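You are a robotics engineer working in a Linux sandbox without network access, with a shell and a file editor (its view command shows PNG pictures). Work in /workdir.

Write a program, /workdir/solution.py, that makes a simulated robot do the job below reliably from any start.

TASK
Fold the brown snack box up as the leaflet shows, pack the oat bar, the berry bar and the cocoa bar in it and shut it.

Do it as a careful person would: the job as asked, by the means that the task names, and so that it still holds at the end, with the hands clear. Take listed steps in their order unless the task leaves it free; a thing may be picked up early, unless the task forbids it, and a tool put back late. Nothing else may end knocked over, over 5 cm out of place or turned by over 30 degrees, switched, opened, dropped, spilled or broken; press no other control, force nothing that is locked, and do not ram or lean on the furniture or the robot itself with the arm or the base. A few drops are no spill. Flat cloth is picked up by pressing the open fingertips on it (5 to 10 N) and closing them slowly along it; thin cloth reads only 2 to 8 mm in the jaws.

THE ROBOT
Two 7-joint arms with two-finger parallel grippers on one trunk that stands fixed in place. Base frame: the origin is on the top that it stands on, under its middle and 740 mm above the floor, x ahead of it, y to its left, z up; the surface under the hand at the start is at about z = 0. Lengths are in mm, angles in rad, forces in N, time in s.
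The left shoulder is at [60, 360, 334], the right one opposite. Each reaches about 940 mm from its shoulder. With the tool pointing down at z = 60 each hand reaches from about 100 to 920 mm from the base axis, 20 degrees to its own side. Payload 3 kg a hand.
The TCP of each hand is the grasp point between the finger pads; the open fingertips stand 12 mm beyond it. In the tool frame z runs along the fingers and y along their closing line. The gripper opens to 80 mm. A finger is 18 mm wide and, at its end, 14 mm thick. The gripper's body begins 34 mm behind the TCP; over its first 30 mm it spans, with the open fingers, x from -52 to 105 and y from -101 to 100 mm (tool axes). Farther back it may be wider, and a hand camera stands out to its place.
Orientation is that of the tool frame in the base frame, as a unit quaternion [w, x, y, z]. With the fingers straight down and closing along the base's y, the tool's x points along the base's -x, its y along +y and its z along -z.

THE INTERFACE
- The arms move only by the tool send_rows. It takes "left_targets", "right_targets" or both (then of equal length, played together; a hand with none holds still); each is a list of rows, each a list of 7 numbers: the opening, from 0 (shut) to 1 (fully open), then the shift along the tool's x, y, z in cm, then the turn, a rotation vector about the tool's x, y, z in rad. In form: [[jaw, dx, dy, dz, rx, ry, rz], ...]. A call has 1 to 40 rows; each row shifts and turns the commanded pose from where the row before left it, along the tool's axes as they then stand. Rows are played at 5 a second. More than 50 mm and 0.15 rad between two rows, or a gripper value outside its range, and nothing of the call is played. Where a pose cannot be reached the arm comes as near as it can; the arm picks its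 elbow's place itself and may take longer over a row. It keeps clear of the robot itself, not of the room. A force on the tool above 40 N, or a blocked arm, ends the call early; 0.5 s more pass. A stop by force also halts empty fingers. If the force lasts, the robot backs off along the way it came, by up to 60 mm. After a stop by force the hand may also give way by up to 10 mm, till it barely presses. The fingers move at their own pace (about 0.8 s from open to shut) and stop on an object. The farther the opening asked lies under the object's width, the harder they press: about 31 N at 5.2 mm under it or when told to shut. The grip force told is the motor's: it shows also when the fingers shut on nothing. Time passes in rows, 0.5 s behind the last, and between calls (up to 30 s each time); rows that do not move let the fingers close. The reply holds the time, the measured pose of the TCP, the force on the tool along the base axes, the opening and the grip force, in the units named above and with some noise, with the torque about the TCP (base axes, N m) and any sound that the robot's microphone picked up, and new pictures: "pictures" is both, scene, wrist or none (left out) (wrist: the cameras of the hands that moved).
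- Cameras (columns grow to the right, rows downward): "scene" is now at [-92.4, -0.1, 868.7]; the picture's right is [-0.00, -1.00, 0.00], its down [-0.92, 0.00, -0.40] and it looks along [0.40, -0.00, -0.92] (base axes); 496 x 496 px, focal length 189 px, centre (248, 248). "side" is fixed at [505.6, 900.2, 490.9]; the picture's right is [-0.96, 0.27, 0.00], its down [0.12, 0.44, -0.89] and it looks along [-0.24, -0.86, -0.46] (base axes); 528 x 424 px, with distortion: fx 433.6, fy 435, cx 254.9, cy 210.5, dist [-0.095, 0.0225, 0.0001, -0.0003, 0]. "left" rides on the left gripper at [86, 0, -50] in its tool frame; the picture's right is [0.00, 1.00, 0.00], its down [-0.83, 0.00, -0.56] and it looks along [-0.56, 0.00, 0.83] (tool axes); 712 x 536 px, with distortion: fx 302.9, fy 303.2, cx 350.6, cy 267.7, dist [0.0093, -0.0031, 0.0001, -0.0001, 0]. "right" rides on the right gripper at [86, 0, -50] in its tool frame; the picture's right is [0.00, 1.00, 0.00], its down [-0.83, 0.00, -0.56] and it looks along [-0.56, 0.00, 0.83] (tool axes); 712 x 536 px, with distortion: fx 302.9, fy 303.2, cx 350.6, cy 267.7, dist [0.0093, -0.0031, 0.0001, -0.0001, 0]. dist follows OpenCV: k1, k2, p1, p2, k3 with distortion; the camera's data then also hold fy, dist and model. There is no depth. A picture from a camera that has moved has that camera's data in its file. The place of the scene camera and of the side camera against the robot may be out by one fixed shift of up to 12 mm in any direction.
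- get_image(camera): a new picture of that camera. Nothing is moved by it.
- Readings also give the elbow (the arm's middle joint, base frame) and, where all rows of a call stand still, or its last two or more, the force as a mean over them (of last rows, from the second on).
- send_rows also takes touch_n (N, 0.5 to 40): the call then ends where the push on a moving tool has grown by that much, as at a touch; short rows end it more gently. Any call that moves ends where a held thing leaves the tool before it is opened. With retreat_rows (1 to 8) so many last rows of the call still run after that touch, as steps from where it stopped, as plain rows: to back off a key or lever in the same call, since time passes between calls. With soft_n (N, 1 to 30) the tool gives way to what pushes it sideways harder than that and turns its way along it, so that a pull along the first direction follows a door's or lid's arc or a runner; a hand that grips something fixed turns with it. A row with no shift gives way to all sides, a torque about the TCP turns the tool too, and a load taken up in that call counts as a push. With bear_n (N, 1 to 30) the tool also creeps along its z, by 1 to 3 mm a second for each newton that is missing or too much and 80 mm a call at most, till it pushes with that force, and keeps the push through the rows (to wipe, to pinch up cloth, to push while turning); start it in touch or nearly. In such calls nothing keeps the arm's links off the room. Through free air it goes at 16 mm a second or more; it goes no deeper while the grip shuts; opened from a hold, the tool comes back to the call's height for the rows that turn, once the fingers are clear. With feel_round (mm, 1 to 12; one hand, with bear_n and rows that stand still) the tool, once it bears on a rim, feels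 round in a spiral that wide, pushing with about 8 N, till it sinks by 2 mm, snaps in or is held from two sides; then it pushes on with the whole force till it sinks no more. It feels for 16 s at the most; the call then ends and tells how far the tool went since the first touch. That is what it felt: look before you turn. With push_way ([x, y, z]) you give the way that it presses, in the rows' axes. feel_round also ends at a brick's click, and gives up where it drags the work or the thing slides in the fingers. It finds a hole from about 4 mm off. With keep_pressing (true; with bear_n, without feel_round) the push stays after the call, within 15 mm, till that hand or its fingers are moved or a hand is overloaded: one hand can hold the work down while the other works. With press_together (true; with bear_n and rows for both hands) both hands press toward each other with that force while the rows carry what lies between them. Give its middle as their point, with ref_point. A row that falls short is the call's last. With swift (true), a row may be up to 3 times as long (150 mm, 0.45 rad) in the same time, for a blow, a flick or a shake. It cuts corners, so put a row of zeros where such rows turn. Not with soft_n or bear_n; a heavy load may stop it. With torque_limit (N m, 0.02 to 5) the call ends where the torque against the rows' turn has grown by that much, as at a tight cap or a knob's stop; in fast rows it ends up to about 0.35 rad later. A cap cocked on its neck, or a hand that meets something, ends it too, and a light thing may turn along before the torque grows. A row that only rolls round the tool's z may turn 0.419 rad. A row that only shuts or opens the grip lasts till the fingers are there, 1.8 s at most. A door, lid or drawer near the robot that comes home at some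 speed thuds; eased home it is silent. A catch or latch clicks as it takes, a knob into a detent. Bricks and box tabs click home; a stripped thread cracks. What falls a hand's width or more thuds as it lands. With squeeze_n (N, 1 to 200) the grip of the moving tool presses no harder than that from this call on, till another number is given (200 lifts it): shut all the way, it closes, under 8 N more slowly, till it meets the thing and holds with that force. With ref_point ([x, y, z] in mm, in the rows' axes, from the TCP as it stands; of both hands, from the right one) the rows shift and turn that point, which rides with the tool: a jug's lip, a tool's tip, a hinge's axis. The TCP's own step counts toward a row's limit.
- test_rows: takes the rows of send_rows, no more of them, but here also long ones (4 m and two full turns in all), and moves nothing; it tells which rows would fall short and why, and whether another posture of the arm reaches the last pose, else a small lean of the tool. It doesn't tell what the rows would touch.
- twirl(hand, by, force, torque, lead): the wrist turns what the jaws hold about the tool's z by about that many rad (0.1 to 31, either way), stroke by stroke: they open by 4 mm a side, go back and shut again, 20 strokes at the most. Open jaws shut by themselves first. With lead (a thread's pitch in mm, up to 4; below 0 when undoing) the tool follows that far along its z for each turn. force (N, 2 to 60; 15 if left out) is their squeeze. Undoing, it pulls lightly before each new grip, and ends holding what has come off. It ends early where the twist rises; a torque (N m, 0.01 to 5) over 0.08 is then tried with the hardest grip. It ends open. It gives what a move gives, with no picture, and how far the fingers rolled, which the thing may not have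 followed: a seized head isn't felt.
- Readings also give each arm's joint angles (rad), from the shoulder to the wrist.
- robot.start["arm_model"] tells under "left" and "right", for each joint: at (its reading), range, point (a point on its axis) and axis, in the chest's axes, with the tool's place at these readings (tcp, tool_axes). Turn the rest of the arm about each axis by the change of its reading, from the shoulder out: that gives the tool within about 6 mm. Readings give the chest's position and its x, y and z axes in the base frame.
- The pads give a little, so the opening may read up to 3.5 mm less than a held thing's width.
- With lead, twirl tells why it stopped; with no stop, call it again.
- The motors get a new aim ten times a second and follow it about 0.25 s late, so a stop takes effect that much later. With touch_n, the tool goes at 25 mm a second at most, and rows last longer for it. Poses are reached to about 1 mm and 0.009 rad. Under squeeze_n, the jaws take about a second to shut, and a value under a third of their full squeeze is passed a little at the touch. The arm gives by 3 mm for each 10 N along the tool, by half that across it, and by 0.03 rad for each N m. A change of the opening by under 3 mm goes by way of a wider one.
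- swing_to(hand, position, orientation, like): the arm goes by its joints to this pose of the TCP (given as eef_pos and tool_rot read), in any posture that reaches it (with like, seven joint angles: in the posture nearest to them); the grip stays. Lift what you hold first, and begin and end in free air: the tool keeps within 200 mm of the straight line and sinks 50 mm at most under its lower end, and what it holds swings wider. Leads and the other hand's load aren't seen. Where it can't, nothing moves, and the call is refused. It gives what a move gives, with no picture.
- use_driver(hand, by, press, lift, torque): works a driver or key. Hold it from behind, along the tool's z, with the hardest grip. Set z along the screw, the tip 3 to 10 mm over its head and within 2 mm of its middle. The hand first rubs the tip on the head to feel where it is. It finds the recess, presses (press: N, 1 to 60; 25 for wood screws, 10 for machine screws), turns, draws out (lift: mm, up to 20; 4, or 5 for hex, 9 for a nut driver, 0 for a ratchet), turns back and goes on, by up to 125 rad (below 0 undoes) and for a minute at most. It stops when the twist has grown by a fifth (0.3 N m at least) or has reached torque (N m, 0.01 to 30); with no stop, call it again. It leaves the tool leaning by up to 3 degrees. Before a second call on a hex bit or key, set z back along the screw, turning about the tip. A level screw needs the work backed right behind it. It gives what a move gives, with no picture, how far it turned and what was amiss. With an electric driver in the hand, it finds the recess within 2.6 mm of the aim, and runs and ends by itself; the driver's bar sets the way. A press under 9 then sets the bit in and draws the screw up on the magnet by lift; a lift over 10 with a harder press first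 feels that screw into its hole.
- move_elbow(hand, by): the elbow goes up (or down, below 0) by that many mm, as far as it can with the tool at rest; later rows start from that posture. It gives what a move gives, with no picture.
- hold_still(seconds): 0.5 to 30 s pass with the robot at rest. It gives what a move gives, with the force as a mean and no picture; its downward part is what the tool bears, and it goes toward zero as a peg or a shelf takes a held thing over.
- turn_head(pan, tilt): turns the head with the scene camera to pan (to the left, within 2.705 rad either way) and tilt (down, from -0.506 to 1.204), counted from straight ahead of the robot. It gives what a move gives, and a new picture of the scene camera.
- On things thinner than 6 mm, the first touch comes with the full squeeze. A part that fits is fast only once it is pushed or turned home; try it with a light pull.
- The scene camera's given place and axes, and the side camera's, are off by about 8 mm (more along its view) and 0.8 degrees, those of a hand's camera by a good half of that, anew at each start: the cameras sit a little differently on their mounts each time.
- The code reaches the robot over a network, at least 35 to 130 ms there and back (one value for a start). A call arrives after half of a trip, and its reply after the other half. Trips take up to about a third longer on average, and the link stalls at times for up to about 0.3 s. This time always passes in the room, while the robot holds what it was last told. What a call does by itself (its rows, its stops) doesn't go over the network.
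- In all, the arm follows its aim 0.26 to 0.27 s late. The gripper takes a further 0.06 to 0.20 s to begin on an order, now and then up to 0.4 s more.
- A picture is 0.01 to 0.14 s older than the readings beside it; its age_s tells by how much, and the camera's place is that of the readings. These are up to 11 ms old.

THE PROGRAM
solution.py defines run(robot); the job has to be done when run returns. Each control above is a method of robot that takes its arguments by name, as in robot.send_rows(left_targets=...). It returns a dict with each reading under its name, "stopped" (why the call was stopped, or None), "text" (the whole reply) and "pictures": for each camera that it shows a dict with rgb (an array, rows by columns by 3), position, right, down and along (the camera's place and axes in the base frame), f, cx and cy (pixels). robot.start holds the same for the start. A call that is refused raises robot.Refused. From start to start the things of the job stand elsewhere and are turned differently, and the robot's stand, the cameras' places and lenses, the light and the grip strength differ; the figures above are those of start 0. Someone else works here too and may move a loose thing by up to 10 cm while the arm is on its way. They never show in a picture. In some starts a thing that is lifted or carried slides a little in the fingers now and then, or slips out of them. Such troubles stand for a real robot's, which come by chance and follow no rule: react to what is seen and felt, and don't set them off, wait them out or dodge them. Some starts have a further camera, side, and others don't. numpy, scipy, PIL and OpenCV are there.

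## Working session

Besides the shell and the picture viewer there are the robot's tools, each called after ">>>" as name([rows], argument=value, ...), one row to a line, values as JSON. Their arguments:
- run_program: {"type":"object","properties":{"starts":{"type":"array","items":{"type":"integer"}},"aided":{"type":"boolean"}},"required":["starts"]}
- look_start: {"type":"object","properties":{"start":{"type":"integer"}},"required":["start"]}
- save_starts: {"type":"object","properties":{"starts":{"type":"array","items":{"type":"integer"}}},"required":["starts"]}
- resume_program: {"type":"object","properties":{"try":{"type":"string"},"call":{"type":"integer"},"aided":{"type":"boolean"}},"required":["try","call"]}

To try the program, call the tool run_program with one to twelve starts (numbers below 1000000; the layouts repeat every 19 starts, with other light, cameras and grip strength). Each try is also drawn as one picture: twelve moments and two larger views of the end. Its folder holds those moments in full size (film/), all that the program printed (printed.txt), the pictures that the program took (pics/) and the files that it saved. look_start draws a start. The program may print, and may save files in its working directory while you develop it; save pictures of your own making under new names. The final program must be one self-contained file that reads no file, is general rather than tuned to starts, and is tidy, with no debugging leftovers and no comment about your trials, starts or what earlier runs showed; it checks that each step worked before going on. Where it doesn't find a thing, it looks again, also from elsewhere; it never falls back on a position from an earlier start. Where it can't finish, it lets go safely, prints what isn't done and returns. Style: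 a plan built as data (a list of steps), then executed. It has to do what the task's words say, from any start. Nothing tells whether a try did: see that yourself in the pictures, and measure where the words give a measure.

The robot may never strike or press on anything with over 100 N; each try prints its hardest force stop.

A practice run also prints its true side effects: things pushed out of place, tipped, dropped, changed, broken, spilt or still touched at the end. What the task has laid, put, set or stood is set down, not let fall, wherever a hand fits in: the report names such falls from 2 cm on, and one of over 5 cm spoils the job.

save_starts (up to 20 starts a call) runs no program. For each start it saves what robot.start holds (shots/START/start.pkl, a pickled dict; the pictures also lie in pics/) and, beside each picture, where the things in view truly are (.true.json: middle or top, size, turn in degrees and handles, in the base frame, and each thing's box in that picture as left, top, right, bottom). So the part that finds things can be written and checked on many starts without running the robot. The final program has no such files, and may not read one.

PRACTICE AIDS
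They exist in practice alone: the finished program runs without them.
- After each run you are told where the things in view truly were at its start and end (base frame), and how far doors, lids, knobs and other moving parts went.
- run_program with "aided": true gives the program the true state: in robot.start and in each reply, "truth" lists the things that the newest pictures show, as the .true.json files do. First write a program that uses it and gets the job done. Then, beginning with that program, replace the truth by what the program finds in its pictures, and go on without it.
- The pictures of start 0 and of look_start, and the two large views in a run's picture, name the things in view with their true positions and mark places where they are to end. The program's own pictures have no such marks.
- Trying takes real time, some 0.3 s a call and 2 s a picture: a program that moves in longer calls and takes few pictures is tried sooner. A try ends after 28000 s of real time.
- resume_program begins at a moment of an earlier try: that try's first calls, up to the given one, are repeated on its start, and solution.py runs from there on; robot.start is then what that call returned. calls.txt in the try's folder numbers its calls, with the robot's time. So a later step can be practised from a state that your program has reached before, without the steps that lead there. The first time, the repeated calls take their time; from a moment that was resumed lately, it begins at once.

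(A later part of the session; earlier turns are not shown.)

```bash
cd /workdir; cat job.py
```

```text
# ---------------------------------------------------------------- the job

ATTEMPTS = 5
LEAFLET_ASIDE = 512         # the leaflet stands this far out while the box is folded
WORK_AREA = [(0, -425), (425, -425), (425, 345), (0, 345)]
SURVEY = [(330, 440), (400, -450), (230, 0), (200, 520), (200, -520), (480, 250), (480, -250), (200, 250), (200, -250)]
BAR_IGNORES = ('box', 'ahead')
IN_TRAY = {'oat': (-62, -62), 'berry': (0, -25), 'cocoa': (38, 38)}     # v where a bar is set down and where it ends


class Job:
    def __init__(self, robot):
        self.room = Room()
        self.arms = Arms(robot, self.room)
        self.eyes = Eyes(self.arms)
        self.bars, self.leaflet_home, self.carrying, self.overview = {}, None, None, (None, [])

    @property
    def box(self):
        return self.room.box

    # ---- looking

    def view(self, target, distance=300, hands=OTHER, azimuths=range(0, 360, 45)):
        """A picture of the target by a hand's camera, if one can get there."""
        ways = [way._replace(cost=way.cost + norm(way.poses[0][0] - self.arms.aim[way.hand][0]) / 60
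                             + 3 * norm(rotvec(way.poses[0][1].T @ self.arms.aim[way.hand][1])))
                for way in viewing_ways(target, distance, hands, azimuths)]
        track = self.arms.choose(ways)
        if not track:
            return []
        self.arms.park(OTHER[track.way.hand])
        return self.eyes.take(self.arms.begin(track))

    def viewpoints(self):
        """Pictures of the table from ever other places."""
        for hand in OTHER:
            self.arms.park(hand)
        if self.overview[0] is not self.arms.reply:
            self.overview = (self.arms.reply, self.eyes.take('scene', *OTHER))
        yield self.overview[1]
        for target in SURVEY:
            yield self.view(vec(*target, 0), 400) + self.eyes.take('scene')

    def search(self, what, find):
        for views in self.viewpoints():
            found = find(views)
            if found is not None:
                return found
        raise Trouble(f'the {what} is nowhere to be seen')

    def locate_bar(self, name):
        self.note_bar(name, self.search(f'{name} bar', lambda views: self.eyes.find_bar(views, name)))

    def note_bar(self, name, place):
        self.bars[name], self.room.things[name] = place, bar_block(place)

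    def confirm(self, *hands, panels=(), within=8):
        """Makes sure that the box still lies where the hands have come to, and takes its exact place."""
        before, box = self.box, self.eyes.fit_box(self.eyes.take(*hands), self.box, panels)
        if box is not None:
            self.room.box = box
        if box is None or norm(box.xy - before.xy) > within or abs(box.yaw - before.yaw) > within / 2.5:
            raise Trouble('the box is not where it was')

    def inspect(self, panels=(), expected=None):
        """Looks at the box from above and measures those creases."""
        for turn, distance in ((None, 300), (90, 330), (180, 380)):
            points = self.box.outline(panels or ['floor'])
            target = (points.min(0) + points.max(0) + self.box.at(0, 0, 0)) / 3 * (1, 1, 0) + 30 * Z
            azimuths = range(0, 360, 45) if turn is None else [turn + a for a in (0, 30, -30, 180, 150, 210)]
            views = self.view(target, distance, azimuths=azimuths) + self.eyes.take('scene')
            box = (self.eyes.fit_box(views, self.box, panels, expected)
                   or self.eyes.find_box(views, self.box, panels, expected))
            if box:
                self.room.box = box
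                return
        self.room.box = self.search('box', lambda views: self.eyes.find_box(views, self.box, panels, expected))

    def find_things(self):
        for hand in OTHER:
            self.arms.rise(hand, 360)
        self.room.easel = self.leaflet_home = self.search('leaflet', self.eyes.find_leaflet)
        self.room.box = self.search('box', lambda views: self.eyes.find_box(views, self.box))
        self.room.wall = self.eyes.find_wall(next(self.viewpoints())) or self.room.wall

    def calibrate(self):
        """Views of the flat blank from several sides show how the cameras really sit."""
        views = []
        for hand, (azimuth, distance) in product(OTHER, ((0, 340), (100, 240), (180, 300), (-100, 240))):
            target = self.box.at(0, -70 + 110 * np.sign(BASE[hand][1]), 0)
            views += self.view(np.maximum(target, (130, -300, 0)), distance, [hand], [azimuth + a for a in (0, 25, -25)])
        views += next(self.viewpoints())
        self.room.box = self.search('box', lambda latest: self.eyes.find_box(latest, self.box))
        if not self.eyes.calibrate(views, self.box):
            raise Trouble('the pictures of the blank do not agree')

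    # ---- making room

    def move_leaflet(self, goal):
        arms = self.arms
        for _ in range(ATTEMPTS):
            xy, yaw = self.room.easel
            if norm(xy - goal[0]) < 15 and abs(yaw - goal[1]) < 3:
                return
            track = arms.choose(leaflet_ways((xy, yaw), goal), ('easel', 'ahead'))
            if not track:
                raise Trouble('the leaflet is out of reach')
            hand, side = arms.begin(track), track.way.detail
            seen = self.eyes.find_leaflet(self.eyes.take('scene', OTHER[hand]))
            if seen is None or norm(seen[0] - xy) < 20:
                if arms.move(hand, track.way.poses[1], touch_n=4, may_stop=True):
                    arms.grip(hand, 0.0)
                    arms.move(hand, on_leaflet(xy, yaw, side, lift=3), on_leaflet(*goal, side, lift=3),
                              on_leaflet(*goal, side), step=8, may_stop=True)
                    arms.grip(hand, 0.7)
                arms.shift(hand, -70 * arms.aim[hand][1][:, 2], step=20)
            arms.rise(hand, 340)
            self.room.easel = self.search('leaflet', self.eyes.find_leaflet)
        raise Trouble('the leaflet does not follow the hand')

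    def set_leaflet_aside(self):
        self.move_leaflet((vec(LEAFLET_ASIDE, self.leaflet_home[0][1]), 0))

    def put_leaflet_back(self):
        if self.leaflet_home:
            self.move_leaflet(self.leaflet_home)

    def make_way_for_leaflet(self):
        """Draws the box toward the robot till the leaflet's place is free."""
        if self.leaflet_home:
            xy, yaw = self.leaflet_home
            foot = xy[0] - 96.5 - 210 * abs(sin(yaw))
            by = min(self.box.outline()[:, 0].max() + 15 - foot, self.box.xy[0] - 150)
            if by > 10 and self.box.angles['lid'] > 75:
                self.draw_back(by)
            elif by > 10:
                self.bring(self.box.moved(self.box.xy - (by, 0), self.box.yaw))

    def work_area(self):
        return cv2.convexHull(np.float32([*WORK_AREA, *self.box.outline()[:, :2]]))

    def clear_bar(self, name):
        for other in IN_TRAY:
            self.locate_bar(other)
        if reaches_into(self.bars[name], self.work_area()):
            self.park_bar(name)
            self.locate_bar(name)
            if reaches_into(self.bars[name], self.work_area()):
                raise Trouble(f'the {name} bar is still in the way')

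    def park_bar(self, name):
        """Lays a bar on a bare piece of table beside the work, where a hand gets at it easily."""
        place, area = self.bars[name], self.work_area()
        self.room.things.pop(name, None)
        picks = self.arms.options(bar_ways([(place, 0)], (0, 18, -18, 36, -36), OTHER, 45), BAR_IGNORES)
        if not picks:
            return self.drag_bar(name)
        spots = [Place(x, y, 0, yaw) for x, y, yaw in product(range(190, 510, 30), range(-680, 640, 30), (0, 90))]
        spots = [(spot, norm(vec(*spot[:2]) - place[:2]) / 25) for spot in spots if not reaches_into(spot, area, 15)
                 and block_gap(footprint(spot), 0, self.room.things.values()) > 35]
        for views in self.viewpoints():
            bare = [(spot, cost) for spot, cost in spots if self.eyes.bare(views, footprint(spot, 150, 96))]
            handy = {t.way.detail[0]._replace(yaw=t.way.detail[0].yaw % 180): t.way.cost
                     for t in self.arms.options(bar_ways(bare, (0,), OTHER, 65), BAR_IGNORES) if t.room > 12}
            if self.move_bar(name, picks, list(handy.items()), 45):
                return
        raise Trouble(f'no free place for the {name} bar')

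    def drag_bar(self, name):
        """Draws a bar away from the leaflet, where a hand cannot get astride it."""
        place = self.bars[name]
        track = self.arms.choose(dragging_ways(place, vec(-15, 45 * np.sign(place.y - self.room.easel[0][1]), 0)), BAR_IGNORES)
        if not track:
            raise Trouble(f'the {name} bar is out of reach')
        hand = self.arms.begin(track)
        by = vec(*self.confirm_bar(hand, name, place)[:3]) - place[:3]
        self.drag(hand, *[(p + by, R) for p, R in track.way.poses[1:]], 5)

    def confirm_bar(self, hand, name, place):
        seen = self.eyes.find_bar(self.eyes.take(hand), name)
        if seen is None or norm(vec(*seen[:2]) - place[:2]) > 30 or abs(wrap(seen.yaw - place.yaw, 180)) > 20:
            raise Trouble(f'the {name} bar is not where it was')
        return seen._replace(yaw=place.yaw + wrap(seen.yaw - place.yaw, 180))

    def move_bar(self, name, picks, goals, lift):
        """Picks a bar up and sets it down at one of the goals; returns the hand, or None if none can."""
        arms = self.arms
        puts = {(hand, lean): arms.options(bar_ways(goals, (lean,), (hand,), lift), BAR_IGNORES)[:40]
                for hand, lean in {(pick.way.hand, pick.way.detail[1]) for pick in picks}}
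        pairs = [(merit(min(pick.room, put.room), pick.cost + put.cost + 4 * norm(put.Q[-1] - pick.Q[-1])), pick, put)
                 for pick in picks for put in puts[pick.way.hand, pick.way.detail[1]]]
        if not pairs:
            return None
        _, pick, put = max(pairs, key=lambda pair: pair[0])
        hand, (start, lean) = pick.way.hand, pick.way.detail
        arms.park(OTHER[hand])
        arms.begin(pick)
        start, goal = self.confirm_bar(hand, name, start), put.way.detail[0]
        arms.move(hand, on_bar(start, lean, 40))
        arms.move(hand, on_bar(start, lean), touch_n=4)
        arms.grip(hand, 0.0, squeeze_n=16)
        self.carrying = hand
        for motion in (lambda: arms.move(hand, on_bar(start, lean, lift), step=20), lambda: arms.glide(hand, put.Q[-1]),
                       lambda: arms.move(hand, on_bar(goal, lean, 24), step=20)):
            if arms.width(hand) < 12:
                raise Trouble(f'the {name} bar is not in the fingers')
            motion()
        arms.move(hand, on_bar(goal, lean, -1), touch_n=3, may_stop=True)
        self.set_down(hand)
        self.note_bar(name, goal)
        return hand

    def set_down(self, hand):
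        self.carrying = None
        self.arms.grip(hand, min(1.0, (max(self.arms.width(hand), 34) + 12) / 80), squeeze_n=200)
        self.arms.rise(hand)

    def bring(self, goal):
        """Takes the box to where both hands can work on it; with a wall to grip, that goes exactly."""
        walled = self.box.angles['side+'] > 65
        for _ in range(10):
            if norm(goal.xy - self.box.xy) < 9 and abs(goal.yaw - self.box.yaw) < (2.5 if walled else 24):
                return
            (self.carry if walled else self.slide)(goal)
        raise Trouble('the box does not get to its place')

    def reach_box(self, ways, ignore=(), within=15):
        """Has a hand ready for the best of these ways, which it returns."""
        track = self.arms.choose(ways, ignore)
        if not track:
            raise Trouble('no hand gets at the box')
        self.confirm(self.arms.begin(track), within=within)
        return track.way

    def drag(self, hand, start, end, force):
        """Presses the fingertips on a thing and slides it over the table."""
        arms = self.arms
        arms.move(hand, (start[0] + 5 * Z, start[1]))
        arms.move(hand, still=10, bear_n=force, push=-Z)
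        arms.shift(hand, end[0] - start[0], step=4, bear_n=force, push=-Z, may_stop=True)
        arms.rise(hand, start[0][2] + 70)

    def slide(self, goal):
        way = self.reach_box(sliding_ways(self.box, goal), within=8)
        self.drag(way.hand, *way.poses[1:3], 10)
        self.room.box = way.detail
        self.inspect()

    def carry(self, goal):
        arms = self.arms
        way = self.reach_box([way._replace(cost=way.cost + 40 * (parts - 1), detail=(*way.detail, parts))
                              for parts in (1, 2, 4) for way in carrying_ways(self.box, stops(self.box, goal, parts)[1])])
        hand, (*grip, parts) = way.hand, way.detail
        end = stops(self.box, goal, parts)[1]
        count = math.ceil(max(norm(end.xy - self.box.xy) / 15, abs(end.yaw - self.box.yaw) / 4, 1))
        path = [on_wall(stop, *grip) for stop in stops(self.box, end, count)]
        arms.move(hand, path[0])
        arms.grip(hand, 0.0)
        arms.move(hand, *path[1:], may_stop=True)
        self.room.box = end
        arms.grip(hand, 0.5)
        arms.rise(hand)
        self.confirm(hand, within=30)

    def draw_back(self, by):
        way = self.reach_box(hooking_ways(self.box, by), ('easel', 'box'), within=4)
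        self.arms.move(way.hand, way.poses[1], touch_n=5)
        self.arms.move(way.hand, way.poses[2], step=8)
        self.arms.shift(way.hand, 6 * X)
        self.arms.rise(way.hand, 120)
        self.room.box = self.box.moved(self.box.at(-by, 0, 0), self.box.yaw)
        self.inspect()

    # ---- folding

    def plan_pair(self, workers, holders, extra=lambda worker, holder: 0, ignore=(), then=None):
        holders, box = self.room.tracks(holders, ignore), self.box
        self.room.box = then or box
        workers, self.room.box = self.room.tracks(workers), box
        worker, holder, room = best_pair(workers, holders, extra)
        if room < LEAST_ROOM:
            raise Trouble('there is no room for both hands')
        return worker, holder

    def begin_pair(self, *ways, ignore=(), panels=()):
        worker, holder = self.plan_pair(*ways, ignore=ignore)
        self.arms.engaged.add(self.arms.begin(worker))
        self.arms.begin(holder)
        self.arms.engaged.clear()
        self.confirm(*OTHER, panels=panels)
        return worker.way, holder.way

    def hold(self, hand, pose, force=25):
        """Presses the card on the table till this hand moves again."""
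        self.arms.move(hand, (pose[0] + Z * (6 + 9 * abs(pose[1][2, 0])), pose[1]), step=25)
        self.arms.move(hand, still=8, bear_n=7, push=-Z)
        self.arms.shift(hand, -Z * (force - 7) / 6)
        self.arms.move(hand, still=4, bear_n=force, push=-Z, keep_pressing=True)
        self.arms.engaged.add(hand)

    def hold_for(self, *ways, force=25, **options):
        """Holds the card down with one hand and has the other ready; returns that one's way."""
        worker, holder = self.begin_pair(*ways, **options)
        u, v, azimuth, lean = holder.detail
        self.hold(holder.hand, tips_at(self.box, vec(u, v, CARD), down(azimuth, lean)), force)
        return worker.hand, worker.detail

    def catch(self, hand, lifter, push):
        """Rubs a panel's edge up off the table; the first pass only loosens the crease."""
        arms, length, met, loose = self.arms, lifter.edge.length, None, False
        for _ in range(6):
            arms.move(hand, lifter.pose(length + 6, 12), lifter.pose(length + 4, 5))
            arms.move(hand, still=7, bear_n=3)
            arms.move(hand, still=8, bear_n=push, push=lifter.inward)
            met = met or lifter.place(*arms.pose(hand))[0]
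            rise = np.linspace(0, 0.55 * length, 8) if loose else np.linspace(0, 12 + length / 4, 7)
            outs = np.sqrt(length ** 2 - (rise + loose * length / 8) ** 2)
            p, R = arms.aim[hand]
            arms.move(hand, *[(p + lifter.inward * (outs[0] - out) + Z * z, R) for out, z in zip(outs[1:], rise[1:])],
                      bear_n=push, push=lifter.inward)
            held = -arms.force(hand) @ lifter.inward > 2
            if held and loose:
                return met
            loose = loose or held
            arms.move(hand, lifter.pose(length + 8, lifter.place(*arms.pose(hand))[1] + 4))
        raise Trouble('the edge slips off the finger')

    def fold_over(self, hand, name, detail, top, seconds):
        """Bends a panel well past where it is to stay, since it springs back."""
        arms, edge, angle = self.arms, EDGES[name], self.box.angles[name]
        lifter, length = Lifter(self.box, edge, *detail), edge.length
        if angle > 35:
            arms.move(hand, lifter.pose(length + 6, length * sin(min(angle, 50)) - 12))
        else:
            met = self.catch(hand, lifter, 17)
            if angle < 5:
                lifter.edge = edge._replace(crease=edge.crease + np.clip(met + 2 - length, -4, 4))
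        path = [lifter.folding(a) for a in (58, 65, 75, *np.linspace(90, top, 2 + int(top - 90) // 12))]
        arms.move(hand, *path, step=8)
        arms.wait(seconds)
        arms.move(hand, *path[::-1], lifter.pose(length * cos(50) + 5, length - 8), step=10)
        arms.move(hand, lifter.pose(length * cos(50) + 10, length + 45))

    def fold_side(self, name):
        hand, detail = self.hold_for(*side_ways(self.box, name))
        self.fold_over(hand, name, detail, 142, 10)

    def fold_ear(self, name):
        start = self.box.angles[name] - 20
        hand, detail = self.hold_for(*ear_ways(self.box, name, start, 160), force=14)
        path = [peg(self.box, name, a, *detail) for a in np.linspace(start, 160, 13)]
        self.arms.move(hand, peg(self.box, name, start, *detail, 70), path[0], step=25)
        self.arms.move(hand, *path[1:], step=7)
        self.arms.wait(1)
        self.arms.move(hand, *path[:4:-2])
        self.arms.rise(hand)

    def raise_front(self):
        """Bends the front wall up and its upper creases over."""
        arms = self.arms
        hand, detail = self.hold_for(*front_ways(self.box), ignore=('box',))
        lifter, length = Lifter(self.box, EDGES['front'], *detail), EDGES['front'].length
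        self.catch(hand, lifter, 12)
        arms.move(hand, *[lifter.pose(length * cos(a), length * sin(a) - 14) for a in (55, 68, 80, 88)], step=10)
        over = [lifter.pose(*inner_wall(80, top, top / 5, 35)) for top in (30, 42, 54, 66, 78)]
        arms.move(hand, *over, step=8)
        arms.wait(2)
        arms.move(hand, *over[3:0:-1], lifter.pose(10, 85), lifter.pose(35, 85), lifter.pose(45, 115), step=15)

    def roll_over(self):
        """One finger rolls the inner wall in, the other backs the front wall; a press from above sets the tabs."""
        arms, chain = self.arms, ('front', 'top', 'inner')
        hand, (u, azimuth) = self.hold_for(*fork_ways(self.box), force=18, panels=chain)

        def go(*points, **options):
            arms.move(hand, *[fork(self.box, u, azimuth, *point) for point in points], **{'step': 8, **options})

        def behind(front, top, inner, off=0):
            out, z = inner_wall(front, top, inner, 36)
            return out + 14.3 + off, out + 54.3 + off, z

        front, top, inner = (self.box.angles[name] for name in chain)
        go(behind(front, top, inner, 12), step=40)
        go(behind(front, top, inner), behind((front + 83) / 2, top + 3, inner + 1), behind(83, top + 12, inner + 4))
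        go(behind(84, 72, 13), behind(85, 80, 15))
        go((-25, 33, 52), step=40, still=1)
        go((-24, 33, 39))
        go(*[(-23, outer, 38) for outer in (26, 19, 12, 5)], still=1)
        go((-25, 2, 28), (-26, 2, 20))
        go((-17, 2, 20))
        go((-3.5, -3.5, 20), step=40, still=3)
        arms.grip(hand, 0.4)
        arms.rise(hand)
        arms.grip(hand, 0.0)
        arms.move(hand, on_wall(self.box, u, 88, azimuth, 70))
        arms.move(hand, still=10, bear_n=20)
        arms.rise(hand)

    def raise_back(self):
        """Tips the tray over its back crease, while the lid lies on the table."""
        arms, way = self.arms, self.reach_box(tipping_ways(self.box), within=8)
        hand, path = way.hand, [tipping(self.box, *way.detail, a) for a in np.linspace(0, 90, 16)]
        arms.move(hand, path[0])
        arms.grip(hand, 0.0)
        arms.move(hand, *path[1:])
        arms.wait(10)
        arms.move(hand, *path[-2::-1])
        arms.grip(hand, 0.5)

    def fold_on_lid(self, name, top, seconds):
        arms, standing = self.arms, self.box
        worker, holder = self.plan_pair(*lid_part_ways(standing, name), ignore=('box',), then=lid_pressed(standing))
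        other = arms.begin(holder)
        self.confirm(other, within=10)
        arms.move(other, *holder.way.poses[1:-1], step=20)
        self.hold(other, holder.way.poses[-1])
        self.room.box = lid_pressed(self.box)
        try:
            hand = arms.begin(worker)
            self.confirm(*OTHER, panels=('floor',), within=15)
            self.fold_over(hand, name, worker.way.detail, top, seconds)
            arms.park(hand)
            arms.release(other)
            arms.move(other, *holder.way.poses[-2::-1], step=20)
        finally:
            self.room.box = self.box.folded({part: standing.angles[part] for part in ('floor', 'back', 'lid')})

    # ---- packing and shutting

    def misplaced(self, name):
        corners = self.box.local(footprint(self.bars[name]))
        return np.abs(corners[:, 0]).max() > 76 or not -92 < corners[:, 1].min() < corners[:, 1].max() < IN_TRAY[name][1] + 27

    def pack(self, name):
        arms, (first, last) = self.arms, IN_TRAY[name]
        self.locate_bar(name)
        if self.misplaced(name):
            goals = [(Place(*self.box.at(0, first, CARD), self.box.yaw), 0)]
            behind_lid = self.box.local(vec(*self.bars[name][:3]))[1] < -90
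            lift = self.box.outline()[:, 2].max() + 15 if behind_lid else 65
            self.room.things.pop(name)
            picks = arms.options(bar_ways([(self.bars[name], 0)], (0,), OTHER, lift), BAR_IGNORES)
            hand = self.move_bar(name, picks, goals, lift)
            if not hand:
                self.park_bar(name)
                raise Trouble(f'the {name} bar is hard to reach')
            if last != first:
                R = arms.aim[hand][1]
                arms.grip(hand, 0.0)
                arms.move(hand, *[(self.box.at(0, first + 44, z), R) for z in (85, 45)])
                arms.move(hand, (self.box.at(0, first + 44, 20), R), touch_n=4)
                arms.move(hand, (self.box.at(0, last + 32, 20), R), step=5)
                arms.move(hand, *[(self.box.at(0, last + 38, z), R) for z in (20, 85)])
        views = self.view(self.box.at(0, 0, 20))
        self.room.box = self.eyes.fit_box(views, self.box) or self.box
        place = self.eyes.find_bar(views, name)
        if place is not None:
            self.note_bar(name, place)
        if place is None or self.misplaced(name):
            raise Trouble(f'the {name} bar does not lie in its place in the box')

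    def shut(self):
        """The right hand swings the lid over, the left one stops the box and tucks the flap in."""
        arms, creases = self.arms, ('back', 'lid', 'flap')
        start = min(self.box.angles['back'] + self.box.angles['lid'], 70)
        pusher_way, tucker_way = self.begin_pair(*shutting_ways(self.box, start))
        u = tucker_way.detail

        def push(*totals, step):
            arms.move('right', *[pusher(self.box, *pusher_way.detail, total) for total in totals], step=step)

        arms.move('left', tucker(self.box, u, 125, 45, 30), tucker(self.box, u, 93.5, 40, 30), step=20)
        arms.move('right', pusher(self.box, *pusher_way.detail, start, 25))
        push(start, *[back + lid for back, lid, _, _ in LID_WAY if start + 5 < back + lid <= 138], step=12)
        arms.move('left', tucker(self.box, u, 140, 45, 30), tucker(self.box, u, 140, 125))
        push(149, 155, step=6)
        self.room.box = self.box.folded({'back': 90, 'lid': 63})
        self.confirm(*OTHER, panels=creases, within=20)
        total, flap = self.box.angles['back'] + self.box.angles['lid'], self.box.angles['flap']
        arms.move('left', on_flap(self.box, u, total, flap, 25, 50), on_flap(self.box, u, total, flap, 10))
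        arms.move('left', *[on_flap(self.box, u, total, a) for a in np.linspace(flap, 105, 7)], step=5)
        arms.move('left', *[on_flap(self.box, u, a, 106) for a in np.linspace(total, 170, 5)[1:]], step=5)
        push(169, step=3)
        arms.shift('left', self.box.R @ vec(0, 15, 6), step=8)
        push(175, 180, step=3)
        arms.rise('left', 120)
        arms.wait(2)
        arms.shift('right', self.box.R @ vec(0, -30, 110))

    # ---- carrying the plan out

    def let_go(self):
        arms = self.arms
        if self.carrying:
            if arms.width(self.carrying) > 12:
                arms.shift(self.carrying, Z * (15 - arms.aim[self.carrying][0][2]), touch_n=3, may_stop=True)
            self.set_down(self.carrying)
        for hand in sorted(OTHER, key=lambda hand: hand in arms.engaged):
            if arms.jaw[hand] == 0 and arms.width(hand) > 1:
                arms.grip(hand, 0.5, may_stop=True)
            arms.rise(hand)

    def holds(self, result):
        """Whether the creases stand within the given ranges."""
        self.inspect(tuple(result), {name: (low + high) / 2 for name, (low, high) in result.items()})
        return all(low <= self.box.angles[name] <= high for name, (low, high) in result.items())

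    def carry_out(self, step):
        """Tries a step till it has worked; returns why not if it does not."""
        self.room.barred.clear()
        for _ in range(ATTEMPTS):
            reason = None
            try:
                if step.station:
                    self.bring(self.box.moved(step.station[:2], step.station[2]))
                step.action(self, *step.arguments)
            except (Trouble, self.arms.robot.Refused) as trouble:
                reason = str(trouble)
            try:
                self.let_go()
                if step.result:
                    reason = None if self.holds(step.result) else reason or 'the card does not stay folded'
                elif reason and step.station:
                    self.inspect()
            except (Trouble, self.arms.robot.Refused) as trouble:
                reason = str(trouble)
            if not reason:
                return None
        return reason

    def withdraw(self):
        for hand in OTHER:
            self.arms.park(hand)


# words, action and its arguments, where the box lies for it (x, y, yaw), the range for each crease afterwards
Step = namedtuple('Step', 'words action arguments station result', defaults=((), None, None))
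SHUT = {'back': (80, 98), 'lid': (85, 100)}

PLAN = [
    Step('find the box and the leaflet', Job.find_things),
    Step('set the leaflet aside', Job.set_leaflet_aside),
    Step('calibrate the cameras', Job.calibrate),
    *[Step(f'take the {name} bar out of the way', Job.clear_bar, (name,)) for name in IN_TRAY],
    Step('fold the first side wall up', Job.fold_side, ('side+',), (212, -40, -12), {'side+': (72, 96)}),
    Step('fold the second side wall up', Job.fold_side, ('side-',), (212, -30, -90), {'side-': (72, 96)}),
    *[Step('fold an ear in', Job.fold_ear, (name,), station, {name: (72, 110)})
      for name, station in (('front ear-', (212, -30, -90)), ('front ear+', (212, -30, -90)),
                            ('back ear+', (255, -40, 0)), ('back ear-', (255, -40, 0)))],
    Step('fold the front wall up', Job.raise_front, (), (285, -60, 0), {'front': (28, 75), 'top': (15, 70), 'inner': (-10, 30)}),
    Step('roll the front wall over till its tabs click', Job.roll_over, (), (285, -60, 0),
         {'front': (80, 98), 'top': (65, 110), 'inner': (70, 115)}),
    Step('fold the back wall up', Job.raise_back, (), (292, 20, 0), {'back': (18, 52)}),
    Step('fold the flap', Job.fold_on_lid, ('flap', 108, 2), (285, 238, 0), {'flap': (42, 80)}),
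    Step('fold the first wing', Job.fold_on_lid, ('wing+', 160, 10), (225, 190, 0), {'wing+': (85, 105)}),
    Step('fold the second wing', Job.fold_on_lid, ('wing-', 160, 10), (300, 232, 0), {'wing-': (85, 105)}),
    *[Step(f'pack the {name} bar', Job.pack, (name,), (316, 33, 0)) for name in IN_TRAY],
    Step('shut the lid', Job.shut, (), (316, 33, 0), SHUT)]

TIDYING = [
    Step("move the box out of the leaflet's place", Job.make_way_for_leaflet),
    Step('put the leaflet back', Job.put_leaflet_back),
    Step('take the hands away', Job.withdraw)]


def run(robot):
    job = Job(robot)
    for steps in (PLAN, TIDYING):
        for k, step in enumerate(steps):
            reason = job.carry_out(step)
            if reason:
                print(f'Could not {step.words}: {reason}. Not done:', '; '.join(later.words for later in steps[k:]))
                break
```

```bash
cd /workdir; cat dbg.py; cat mk.sh lg.sh x_roll.txt; cat sub.py; ls runs | tail -20; ls runs/092_start54
```

```text
import time,pickle,os,functools
np.set_printoptions(suppress=True,precision=1,linewidth=200)
NAMES={'left side':'side+','right side':'side-','left front ear':'front ear+','right front ear':'front ear-','left back ear':'back ear+','right back ear':'back ear-','front wall':'front','wall top':'top','inner wall':'inner','back wall':'back','lid':'lid','lid flap':'flap','left lid wing':'wing+','right lid wing':'wing-'}
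LOG=open('log.txt','w'); REC=open('looks.pkl','wb'); T0=time.time(); STATE={'n':0,'clock':0,'step':'','truth':None}
def log(*a): print(f"{STATE['n']:4d} {STATE['clock']:6.1f}",*a,file=LOG,flush=True)
def short(b): return f"({b.xy[0]:.1f},{b.xy[1]:.1f},{b.yaw:.1f}) "+' '.join(f"{n.replace('front ear','fe').replace('back ear','be')}={a:.0f}" for n,a in b.angles.items() if abs(a)>1.5)
class Truth:
    def __init__(s): s.box=Box(); s.easel=None; s.bars={}; s.things={}; s.seen=set()
    def note(s,truth):
        piv=[]; box=s.box=s.box.folded({}); tilt=0; s.seen=set()
        for t in truth or []:
            n=t['name'].replace('brown snack box','').strip(); s.seen.add(NAMES.get(n,n))
            if n=='leaflet': s.easel=(np.array(t['centre'][:2]),t['yaw']+90)
            if n=='': box.yaw=(t['yaw']+360)%360-180; tilt=t['tilt']; box.angles['floor']=tilt; box.xy=np.array(t['centre'][:2])+91.5*(1-cos(tilt))*box.R[:2,1]; piv.append((vec(0,0,0),t['centre']))
            if n in NAMES: box.angles[NAMES[n]]=t['now']
            if n.endswith(' bar'): s.bars[n[:-4]]=(Place(*t['centre'][:2],max(0,t['foot_top_z'][0]),t['yaw']),t['tilt'])
            if n=='battery pack' and t['centre'][0]<600: s.things[n]=(rot(Z,t['yaw']),vec(*t['centre']),vec(*t['size'])/2)
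        if piv and tilt<1:
            T=Box(angles=box.angles).placements()
            for t in truth:
                n=NAMES.get(t['name'].replace('brown snack box','').strip())
                if n in ('side+','side-','front','back','lid','flap','top','inner') and (n in ('side+','side-','front','back') or abs(t['pivot'][2])<3):
                    R,o=T[n]; piv.append((o+R@vec(*PANELS[n][1],1.5),t['pivot']))
            if len(piv)>3:
                a=np.array([p[0][:2] for p in piv]); b=np.array([p[1][:2] for p in piv]); za=(a-a.mean(0))@[1,1j]; zb=(b-b.mean(0))@[1,1j]
                yaw=np.degrees(np.angle((zb*za.conj()).sum()))
                if abs(yaw-box.yaw)<0.7: box.yaw=yaw; box.xy=b.mean(0)-rot(Z,yaw)[:2,:2]@a.mean(0)
TRUTH=Truth()
def plain(x):
    if isinstance(x,Box): return {'xy':x.xy,'yaw':x.yaw,'angles':dict(x.angles)}
    if isinstance(x,Place): return tuple(x)
    return x
class Loud:
    def __init__(s,r): s.r=r; s.start=r.start; s.Refused=r.Refused; s.job=None; s.shots=0; TRUTH.note(r.start.get('truth'))
    def __getattr__(s,n):
        def f(**k):
            STATE['n']+=1
            try: r=getattr(s.r,n)(**k)
            except s.r.Refused as e: STATE['n']-=1; log('  REFUSED',n,str(e)[:200]); raise
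            STATE['clock']=r.get('clock',STATE['clock'])
            if n=='get_image':
                TRUTH.note(r.get('truth')); p=dict(r['pictures'][k['camera']]); p['rgb']=cv2.imencode('.png',p['rgb'])[1]; s.shots+=1
                r['pictures'][k['camera']]['id']=s.shots
                pickle.dump(('shot',s.shots,k['camera'],p,{a:b for a,b in {**s.job.arms.reply,**r}.items() if a not in('pictures','text','arm_model')}),REC); REC.flush()
                return r
            h=k.get('hand') or ('left' if 'left_targets' in k else 'right' if 'right_targets' in k else None)
            extra=[l[:220] for l in r['text'].split('\n') if l.strip() and not l.startswith(('left_','right_','left joints','right joints','clock','chest','head','stops so far','hardest')) and 'changed by as much' not in l]
            if h:
                b=s.job.box; log('    ',n[:5],h[0],b.local(vec(*r[h+'_eef_pos'])),'F',vec(*r[h+'_contact_force'])@b.R,'w',r[h+'_width'],*[f'{a}={v}' for a,v in k.items() if a in('bear_n','touch_n','squeeze_n')],*extra)
                q={x:vec(*r[x+'_joint angles'])[None] for x in OTHER}; P,g=s.job.room.gaps(h,q[h],r[h+'_width']/80,False); g['apart']=arms_apart(P,spheres(OTHER[h],q[OTHER[h]],r[OTHER[h]+'_width']/80)[0])
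                g={a:round(v[0]) for a,v in g.items() if v[0]<6 and a in('joints','mast','itself','wall','easel','apart') and not(a=='easel' and 'leaf' in STATE['step'])}
                if g: log('     TIGHT',g,q[h][0].round(2).tolist())
            if n=='swing_to' and np.abs(np.array(r[h+'_joint angles'])-k['like']).max()>0.15: log('     swing off',(np.array(r[h+'_joint angles'])-k['like']).round(2).tolist())
            return r
        return f
def why(room,t):
    g=room.gaps(t.way.hand,t.Q,t.way.jaw,False)[1]; g['box']=g['box'][:2]
    if isinstance(t.way.detail,Box): return t.way.hand[0]+f' at {room.box.local(t.way.poses[1][0])} to '+short(t.way.detail)
    return t.way.hand[0]+str(np.round(np.hstack([np.ravel(d) for d in (t.way.detail if isinstance(t.way.detail,tuple) else [t.way.detail or 0])])).astype(int).tolist()).replace(' ','')+''.join(f' {k[:2]}{v.min():.0f}' for k,v in g.items() if v.min()<22)
class TrueEyes:
    def __init__(s,arms): s.arms=arms
    def take(s,*cams):
        out=[]
        for c in cams:
            r=s.arms.robot.get_image(camera=c); out.append({'id':r['pictures'][c].get('id'),'camera':c,'seen':set(TRUTH.seen)})
        return out
    def has(s,views,n): return any(n in v['seen'] for v in views)
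    def find_leaflet(s,views): return TRUTH.easel if s.has(views,'leaflet') else None
    def fit_box(s,views,box,panels=(),expected=None): return TRUTH.box.folded({}) if views else None
    find_box=fit_box
    def calibrate(s,views,box): return True
    def find_bar(s,views,name): return TRUTH.bars[name][0] if s.has(views,name+' bar') else None
    def find_wall(s,views): return TRUTH.things['battery pack'][1][1]-975
    def bare(s,views,P): w=TRUTH.things['battery pack'][1][1]-975; return block_gap(P,0,TRUTH.things.values())>5 and w+25<P[:,1].min() and P[:,1].max()<w+1285
def recorded(E):
    for name in ('find_leaflet','fit_box','find_box','calibrate','find_bar','find_wall'):
        def wrapped(s,views,*a,_f=getattr(E,name),_n=name):
            t=time.time(); out=_f(s,views,*a); ids=[v['id'] if isinstance(v,dict) else v.picture.get('id') for v in views]
            pickle.dump(('call',_n,ids,[plain(x) for x in a],plain(out),{'box':plain(TRUTH.box),'easel':TRUTH.easel,'bars':{n:(tuple(p),t) for n,(p,t) in TRUTH.bars.items()}},STATE['step'],STATE['n']),REC); REC.flush()
            log('  ',_n,ids,a[0] if _n=='find_bar' else '',short(out) if isinstance(out,Box) else np.array(out) if isinstance(out,Place) else out,f'{time.time()-t:.1f}s')
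            if E is not TrueEyes and TRUTH.easel:
                log('     true',short(TRUTH.box) if 'box' in _n else TRUTH.bars.get(a[0]) if _n=='find_bar' else TRUTH.easel)
            return out
        setattr(E,name,wrapped)
    return E
def watch():
    begin,carry_out=Arms.begin,Job.carry_out
    def b(s,t): log('   begin',round(t.room),why(s.room,t)); return begin(s,t)
    Arms.begin=b
    init=Trouble.__init__
    def ti(s,m): log('!! TROUBLE',m); print(f"   ! {STATE['n']} {STATE['step']}: {m[:110]}"); init(s,m)
    Trouble.__init__=ti
    def c(s,step):
        k=(PLAN+TIDYING).index(step); STATE['step']=f"{k} {step.action.__name__}{''.join(' '+str(a) for a in step.arguments[:1])}"
        pickle.dump({'box':plain(s.box),'true':plain(TRUTH.box),'easel':s.room.easel,'home':s.leaflet_home,'wall':s.room.wall,'things':TRUTH.things,'bars':{n:tuple(p) for n,p in s.bars.items()},'offsets':getattr(s.eyes,'offsets',None),'n':STATE['n'],'clock':STATE['clock']},open(f'state{k}.pkl','wb'))
        log('== STEP',STATE['step'],f'real {time.time()-T0:.0f} cpu {time.process_time():.0f}'); return carry_out(s,step)
    Job.carry_out=c
def dev_run(robot,eyes=None,first=0,last=99,state=None):
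    global Eyes
    Eyes=recorded(eyes or TrueEyes); watch(); loud=Loud(robot); job=loud.job=Job(loud)
    if state:
        s=pickle.load(open(state,'rb')); job.room.box=Box(**s['box']); TRUTH.box=Box(**s['true']); job.room.easel=s['easel']; job.leaflet_home=s['home']; STATE['n']=s['n']; job.room.wall=s['wall']; TRUTH.things=s['things']
        for n,p in s['bars'].items(): job.note_bar(n,Place(*p))
        if s['offsets'] is not None: job.eyes.offsets=s['offsets']
    for k,step in enumerate(PLAN+TIDYING):
        if first<=k<=last:
            reason=job.carry_out(step)
            if reason: print('FAILED',k,step.words,reason); break
    log('== END'); print('end',STATE['n'],round(STATE['clock']),'s; real',round(time.time()-T0),'cpu',round(time.process_time()),short(job.box))
    return job
def trace(*words):
    mv=Arms.move
    def move(s,hand,*p,**k):
        r=mv(s,hand,*p,**k)
        if any(w in STATE['step'] for w in words) and p and hand not in s.engaged and (s.engaged or 'shut' in STATE['step']): s.robot.get_image(camera=hand); log('        ',short(TRUTH.box))
        return r
    Arms.move=move
cat core.py arms.py ways.py $EYES job.py dbg.py > solution.py; cat >> solution.py
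# lg.sh RUN FROMSTEP NLINES [SKIP]
awk "/STEP $2 /{f=1} f" runs/$1/log.txt | grep -v "swing off\|fit_box\|begin\|swing " | sed -E 's/stopped in row/STOP/; s/\(the readings.*//; s/the force on the tool//; s/side\+=[0-9]+ side-=[0-9]+ //; s/be\+=[0-9]+ be-=[0-9]+ //; s/ +/ /g; s/send_ //' | cut -c1-150 | tail -n +${4:-1} | head -$3
def run(robot):
    job=dev_run(robot,first=99,state='/workdir/runs/092_start46/state13.pkl'); arms=job.arms; job.room.box=Box((282.9,-59.2),0); hand='left'; u=25
    az=0 if arms.aim[hand][1][0,0]>0 else 180; arms.jaw[hand]=.35; arms.aim[hand]=fork(job.box,u,az,-23,5,38)[:2]
    def show(p):
        t=arms.reply['text']; r=arms.reply; job.eyes.take(hand); a=TRUTH.box.angles
        print(p,job.box.local(arms.pose(hand)[0])[1:]-(91.5,TIP),'F',arms.force(hand)[1:],'w',arms.width(hand),'g',r['left_finger_force'],[round(a[n]) for n in('front','top','inner')],'CLICK'*('click' in t),(r['stopped'] or '')[:60])
    def go(*points,**o): arms.move(hand,*[fork(job.box,u,az,*p) for p in points],**{'step':8,'may_stop':True,**o}); show(points[-1])
    def press(u,v,f): arms.move(hand,on_wall(job.box,u,v,az,72)); arms.move(hand,still=12,bear_n=f,may_stop=True); show(('press',u,v,f)); arms.rise(hand,72)
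def sub(f,a,b):
    s=open(f).read(); assert s.count(a)==1,(f,a,s.count(a)); open(f,'w').write(s.replace(a,b))
def cut(f,a,b,new):
    s=open(f).read(); i=s.index(a); j=s.index(b,i); open(f,'w').write(s[:i]+new+s[j:])
081_start8
082_start8
083_start8
084_start8
086_start21
086_start35
086_start36
087_start21
088_start21
089_start35
090_start23
090_start27
090_start35
090_start36
091_start27
092_start20
092_start42
092_start46
092_start54
093_start46
calls.txt
film
film.png
log.txt
looks.pkl
pics
printed.txt
solution.py
state0.pkl
state1.pkl
state10.pkl
state11.pkl
state12.pkl
state13.pkl
state14.pkl
state15.pkl
state16.pkl
state17.pkl
state18.pkl
state19.pkl
state2.pkl
state3.pkl
state4.pkl
state5.pkl
state6.pkl
state7.pkl
state8.pkl
state9.pkl
```

```bash
cd /workdir; cut -c1-260 runs/092_start54/log.txt | grep -v "^ *[0-9]* *swing_to" | awk '/STEP 14|== 14|step 14/{p=1} p' | head -5; grep -n "^[=#]" runs/092_start54/log.txt | cut -c1-300 | head -80
```

```text
 401  711.3 == STEP 14 raise_back real 672 cpu 76
 401  711.3    begin 28 l[-89,0,90,1]
 402  713.6      send_ l [ 59.   75.6 249.5] F [ 0.1 -0.7 -0.3] w 39.3
 403  715.7      swing l [-89.2   0.4  85. ] F [-0.5 -0.4  0.3] w 39.3
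 404  715.7    fit_box [102]  (282.8,-60.4,0.2) side+=88 side-=88 fe+=90 fe-=90 be+=86 be-=82 front=90 top=70 inner=108 0.0s
```

```bash
cd /workdir; sh lg.sh 092_start54 13 75; echo ......; grep -n "STEP\|fit_box\|TROUBLE" runs/092_start54/log.txt | awk '/STEP 14/{p=1} p' | sed -E 's/side\+=[0-9]+ side-=[0-9]+ //; s/be\+=[0-9]+ be-=[0-9]+ //; s/ +/ /g' | cut -c1-170
```

```text
 358 662.8 == STEP 13 roll_over real 596 cpu 74
 359 665.1 l [ -0.5 36.1 249. ] F [ 0.5 0.7 -0.2] w 40.1
 364 672.1 r [ 19.6 -122.6 23.2] F [-0.4 0.2 -0.8] w 80.0
 365 674.4 r [ 19.2 -122.8 17.4] F [-1.5 0.2 6.7] w 79.9 bear_n=7
 366 675.2 r [ 19.2 -122.8 17.2] F [-2.1 -0.8 15. ] w 79.9
 367 676.7 r [ 19.2 -122.8 17.1] F [-2.1 1. 18.5] w 79.9 bear_n=18
 368 677.5 l [ 25.1 181.5 84.9] F [-0.6 -0.2 0.4] w 40.1
 369 677.5 (282.9,-60.2,0.0) fe+=85 fe-=85 front=37 top=46
 370 680.8 l [25. 97.5 86. ] F [0.2 0.8 0.4] w 40.0
 371 680.8 (282.9,-60.2,0.0) fe+=88 fe-=85 front=80 top=64 inner=3
 372 682.6 l [24.9 86.3 64.7] F [1.6 0.6 2.4] w 40.1
 373 682.6 (282.8,-60.2,0.0) fe+=94 fe-=85 front=84 top=83 inner=10
 374 683.9 l [25.1 95.8 65.2] F [-0.3 1.1 2.1] w 58.5
 375 683.9 (282.8,-60.2,0.0) fe+=93 fe-=85 front=83 top=85 inner=9
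 376 685.6 l [25. 94.2 54.8] F [ 0.4 -2. 7.3] w 57.7
 377 685.6 (282.8,-60.2,0.0) fe+=91 fe-=85 front=86 top=94 inner=17
 378 687.4 l [25.4 82.6 53.7] F [2. 0.6 8.5] w 27.7
 379 687.4 (282.8,-60.0,0.0) fe+=90 fe-=85 front=86 top=93 inner=25
 380 689.1 l [25.1 80. 34.4] F [0.2 2.9 5.4] w 28.6
 381 689.1 (282.8,-60.0,0.0) fe+=90 fe-=85 front=89 top=98 inner=48
 382 690.6 l [25.2 83.4 33.1] F [ 0.8 -1.3 3.5] w 20.6
 383 690.6 (282.8,-60.0,0.0) fe+=90 fe-=85 front=89 top=97 inner=61
 384 693.0 l [25.1 88.2 35.4] F [-0.4 3.5 9.8] w 9.1
 385 693.0 (282.8,-60.3,0.1) fe+=90 fe-=85 front=90 top=71 inner=109
 386 694.9 l [25. 88.3 35.4] F [-1. 0.1 0.4] w 31.9
 387 696.0 l [24.4 88.1 82.3] F [0.5 0.2 0.2] w 31.9
 388 696.0 (282.8,-60.3,0.1) fe+=90 fe-=85 front=90 top=70 inner=108
 389 697.8 l [24.4 88. 82.1] F [0.3 0.2 0.6] w 0.2
 390 698.7 l [24.5 88.5 69.5] F [ 0.8 -0.7 -1. ] w 0.2
 391 698.7 (282.8,-60.3,0.1) fe+=90 fe-=85 front=90 top=70 inner=108
 392 701.5 l [24.5 88. 64. ] F [-4.8 5.1 18.8] w 0.2 bear_n=20
 393 702.4 l [24. 88. 83.2] F [-0. -0.2 0.8] w 0.2
 394 702.4 (282.8,-60.3,0.1) fe+=90 fe-=85 front=90 top=70 inner=108
 395 703.4 r [ 20.3 -122.6 20.6] F [ 0.6 -0.1 0.3] w 80.0
 396 704.5 r [ 18.5 -124.1 85.7] F [-0.7 0.2 -0.2] w 80.0
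 398 709.2 l [24.5 87.8 83.1] F [-0.4 0.3 0.1] w 79.5
 401 711.3 == STEP 14 raise_back real 672 cpu 76
 402 713.6 l [ 59. 75.6 249.5] F [ 0.1 -0.7 -0.3] w 39.3
 405 717.0 l [-88.6 -0.3 36.2] F [ 0.2 -0.1 -0.5] w 39.3
 406 718.3 l [-88.6 -0.3 35.9] F [-0.2 0.1 0.2] w 2.3
 407 720.1 l [-80.1 79.4 36.3] F [-0.2 0.5 0.3] w 2.3
 408 721.4 l [-89.5 -1.3 36.2] F [ 0.8 0.2 -0.4] w 39.7
 409 723.2 l [-88.4 -1. 85.6] F [-0.1 0.8 -0.4] w 39.7
 413 729.1 l [ 0.2 88.2 36. ] F [ 0.1 -0.2 0. ] w 39.7
 414 730.4 l [-0.7 87.7 35.1] F [ 0.4 -0.2 0. ] w 9.0
 415 734.0 l [ -0.2 -126.6 182.2] F [ 1.2 -1.5 3. ] w 9.0
 417 748.4 l [ 0.5 88.3 35.9] F [ 0.6 0.7 -0.1] w 9.0
 418 749.4 l [ 0.6 88.2 36. ] F [-0.7 -0.9 0.2] w 40.0
 419 750.5 l [-1.2 88.7 83.7] F [-0.4 -0.5 -0.6] w 39.9
 420 752.0 l [-0.8 88.7 84.1] F [-0.7 -0.3 0.4] w 80.0
 423 754.0 == STEP 15 fold_on_lid flap real 727 cpu 78
 425 760.4 r [ 38.6 -411.5 369.7] F [-0.2 0.3 0.1] w 39.8
 428 764.5 r [-88.4 -49.9 35.1] F [-1.3 0.2 0.7] w 39.8
 429 765.8 r [-88.2 -49.9 35.2] F [ 0.1 -0.4 -0.4] w 2.6
 430 769.3 r [-93.5 154.2 35.2] F [ 0.6 -0.6 0. ] w 2.6
 431 770.5 r [-88.7 -50.7 35.2] F [-0.2 0. -0.4] w 39.6
 432 771.6 r [-87.9 -49.8 84.7] F [-0.4 0.3 -0.5] w 39.6
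 437 781.3 l [ -14.6 -172.6 40.9] F [-1. -0.9 0.4] w 80.0
 438 782.3 l [ -14.8 -180.1 21.6] F [0.7 0.3 0.9] w 80.0
 439 784.6 l [ -14.8 -180. 15.1] F [-0.7 0.5 7.1] w 79.9 bear_n=7
 440 785.5 l [ -14.8 -180. 15.1] F [-1.9 2.8 14. ] w 79.9
 441 786.9 l [ -14.8 -180. 14.9] F [-2.7 4.7 25.4] w 79.9 bear_n=25
 442 788.2 r [ 46. -615.9 370.5] F [-0.8 0.5 -0.2] w 0.1
 446 792.3 r [ 29.4 -365.6 17.3] F [ 0. -0.8 0.5] w 0.1
 447 794.3 r [ 29.9 -365.3 13.5] F [-0.5 -1.7 3.2] w 0.1 bear_n=3
 448 796.6 r [ 29.7 -359.2 13.4] F [ 2.7 -15.5 8.3] w 0.1 bear_n=17
 449 798.5 r [ 30.2 -352.7 34.1] F [ 1.1 -11.4 1.5] w 0.1 bear_n=17
 450 799.3 r [ 29.1 -367.1 38.5] F [0.1 0.7 0.2] w 0.1
 451 800.4 r [ 29.7 -365.6 17.6] F [ 0.2 -0.3 0.1] w 0.1
 452 802.5 r [ 29.8 -366.3 13.4] F [-0.3 -1.3 3.1] w 0.1 bear_n=3
 453 804.7 r [ 29.3 -358. 13.4] F [ 0.2 -15.3 8.6] w 0.1 bear_n=17
 454 806.8 r [ 29.2 -347. 35.1] F [ 0.6 -9.6 5.4] w 0.1 bear_n=17
 455 808.9 r [ 28.7 -311.5 46.7] F [-1.1 -3.3 0.9] w 0.1
 457 814.0 r [ 29.2 -350.2 47.1] F [ 0. 1.3 -0.6] w 0.1
 458 815.2 r [ 29.3 -356.9 97.8] F [-0.3 0.7 -1. ] w 0.1
......
429: 401 711.3 == STEP 14 raise_back real 672 cpu 76
433: 404 715.7 fit_box [102] (282.8,-60.4,0.2) fe+=90 fe-=90 front=90 top=70 inner=108 0.0s
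439: 410 723.2 fit_box [103] (288.8,19.6,0.2) fe+=90 fe-=90 front=90 top=70 inner=107 0.0s
443: 412 727.8 fit_box [104] (288.9,19.7,0.3) fe+=90 fe-=90 front=90 top=70 inner=107 0.0s
453: 423 754.0 fit_box [105, 106] (290.2,33.4,0.2) fe+=90 fe-=85 front=90 top=70 inner=61 back=35 0.0s
454: 423 754.0 == STEP 15 fold_on_lid flap real 727 cpu 78
459: 427 763.2 fit_box [107] (290.2,33.4,0.2) fe+=90 fe-=85 front=53 top=53 inner=61 back=35 0.0s
465: 433 771.6 fit_box [108] (282.8,237.8,0.0) fe+=90 fe-=86 front=52 top=53 inner=61 back=34 0.0s
469: 436 779.4 fit_box [109] (282.7,237.9,0.1) fe+=90 fe-=86 front=52 top=53 inner=61 back=34 0.0s
478: 445 790.6 fit_box [110, 111] (283.0,237.3,0.0) floor=30 fe+=84 fe-=86 front=52 top=53 inner=61 back=30 0.0s
498: 465 825.4 fit_box [112, 113] (282.4,238.4,0.4) fe+=84 fe-=86 front=52 top=53 inner=61 back=29 flap=59 0.0s
499: 465 825.4 == STEP 16 fold_on_lid wing+ real 825 cpu 82
504: 469 836.8 fit_box [114] (282.4,238.4,0.3) fe+=84 fe-=86 front=52 top=53 inner=61 back=29 flap=59 0.0s
510: 475 844.4 fit_box [115] (230.0,184.4,-3.7) fe+=84 fe-=86 front=42 top=53 inner=61 back=30 lid=-2 flap=59 0.0s
515: 479 855.5 fit_box [116] (230.0,184.4,-3.7) fe+=84 fe-=86 front=42 top=53 inner=61 back=30 lid=-2 flap=59 0.0s
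521: 485 861.7 fit_box [117] (231.8,188.4,-1.1) fe+=85 fe-=86 front=43 top=53 inner=61 back=31 lid=-2 flap=59 0.0s
526: 488 868.1 fit_box [118] (231.7,188.4,-1.0) fe+=85 fe-=86 front=43 top=53 inner=61 back=31 lid=-2 flap=58 0.0s
535: 497 879.6 fit_box [119, 120] (231.8,188.4,-1.2) fe+=85 fe-=86 front=43 top=53 inner=61 flap=58 0.0s
558: 521 930.0 fit_box [121, 122] (230.6,187.6,-1.5) fe+=85 fe-=86 front=43 top=53 inner=61 flap=58 wing+=96 0.0s
559: 521 930.0 == STEP 17 fold_on_lid wing- real 951 cpu 87
564: 525 941.8 fit_box [123] (230.6,187.4,-1.6) fe+=85 fe-=85 front=43 top=53 inner=61 flap=58 wing+=96 0.0s
570: 531 948.5 fit_box [124] (299.4,231.4,-0.3) fe+=85 fe-=86 front=43 top=53 inner=61 flap=58 wing+=96 0.0s
574: 534 954.7 fit_box [125] (299.3,231.6,-0.4) fe+=85 fe-=86 front=43 top=53 inner=61 flap=58 wing+=96 0.0s
583: 543 965.7 fit_box [126, 127] (300.0,231.0,0.0) fe+=85 fe-=86 front=43 top=53 inner=61 flap=58 wing+=96 0.0s
605: 566 1017.4 fit_box [128, 129] (303.0,231.7,-0.9) fe+=85 fe-=86 front=43 top=53 inner=61 flap=58 wing+=96 wing-=92 0.0s
606: 566 1017.4 == STEP 18 pack oat real 1060 cpu 95
611: 570 1026.0 fit_box [130] (303.0,231.6,-1.1) fe+=85 fe-=85 front=43 top=53 inner=61 flap=58 wing+=96 wing-=92 0.0s
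617: 576 1034.3 fit_box [131] (314.2,32.8,0.0) fe+=85 fe-=86 front=43 top=53 inner=61 flap=58 wing+=96 wing-=92 0.0s
636: 595 1061.5 fit_box [136] (314.2,32.8,0.0) fe+=85 fe-=85 front=43 top=53 inner=61 flap=58 wing+=96 wing-=92 0.0s
638: 595 1061.5 == STEP 19 pack berry real 1100 cpu 97
657: 614 1091.8 !! TROUBLE the left hand was stopped: stopped in row 1 (left hand): the force on the tool changed by as much as was asked; the commanded pose now lies on 
662: 619 1096.6 fit_box [141, 142] (314.2,32.8,-0.0) fe+=86 fe-=87 front=43 top=54 inner=63 flap=58 wing+=96 wing-=92 0.0s
671: 628 1109.0 !! TROUBLE the right hand was stopped: stopped in row 1 (right hand): the force on the tool changed by as much as was asked; the commanded pose now lies o
676: 633 1113.4 fit_box [147, 148] (314.2,32.8,-0.0) fe+=87 fe-=87 front=43 top=54 inner=63 flap=58 wing+=96 wing-=92 0.0s
695: 652 1140.3 !! TROUBLE the right hand was stopped: stopped in row 1 (right hand): the force on the tool changed by as much as was asked; the commanded pose now lies o
700: 657 1145.3 fit_box [153, 154] (314.2,33.0,0.0) fe+=85 fe-=85 front=41 top=54 inner=63 flap=58 wing+=96 wing-=92 0.0s
719: 676 1172.2 !! TROUBLE the right hand was stopped: stopped in row 1 (right hand): the force on the tool changed by as much as was asked; the commanded pose now lies o
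724: 681 1177.1 fit_box [159, 160] (314.4,33.0,0.2) fe+=86 fe-=86 front=41 top=54 inner=63 flap=58 wing+=96 wing-=92 0.0s
743: 700 1203.8 !! TROUBLE the left hand was stopped: stopped in row 1 (left hand): the force on the tool changed by as much as was asked; the commanded pose now lies on 
748: 705 1209.2 fit_box [165, 166] (314.4,33.0,0.2) fe+=86 fe-=86 front=41 top=55 inner=63 flap=58 wing+=96 wing-=92 0.0s
```

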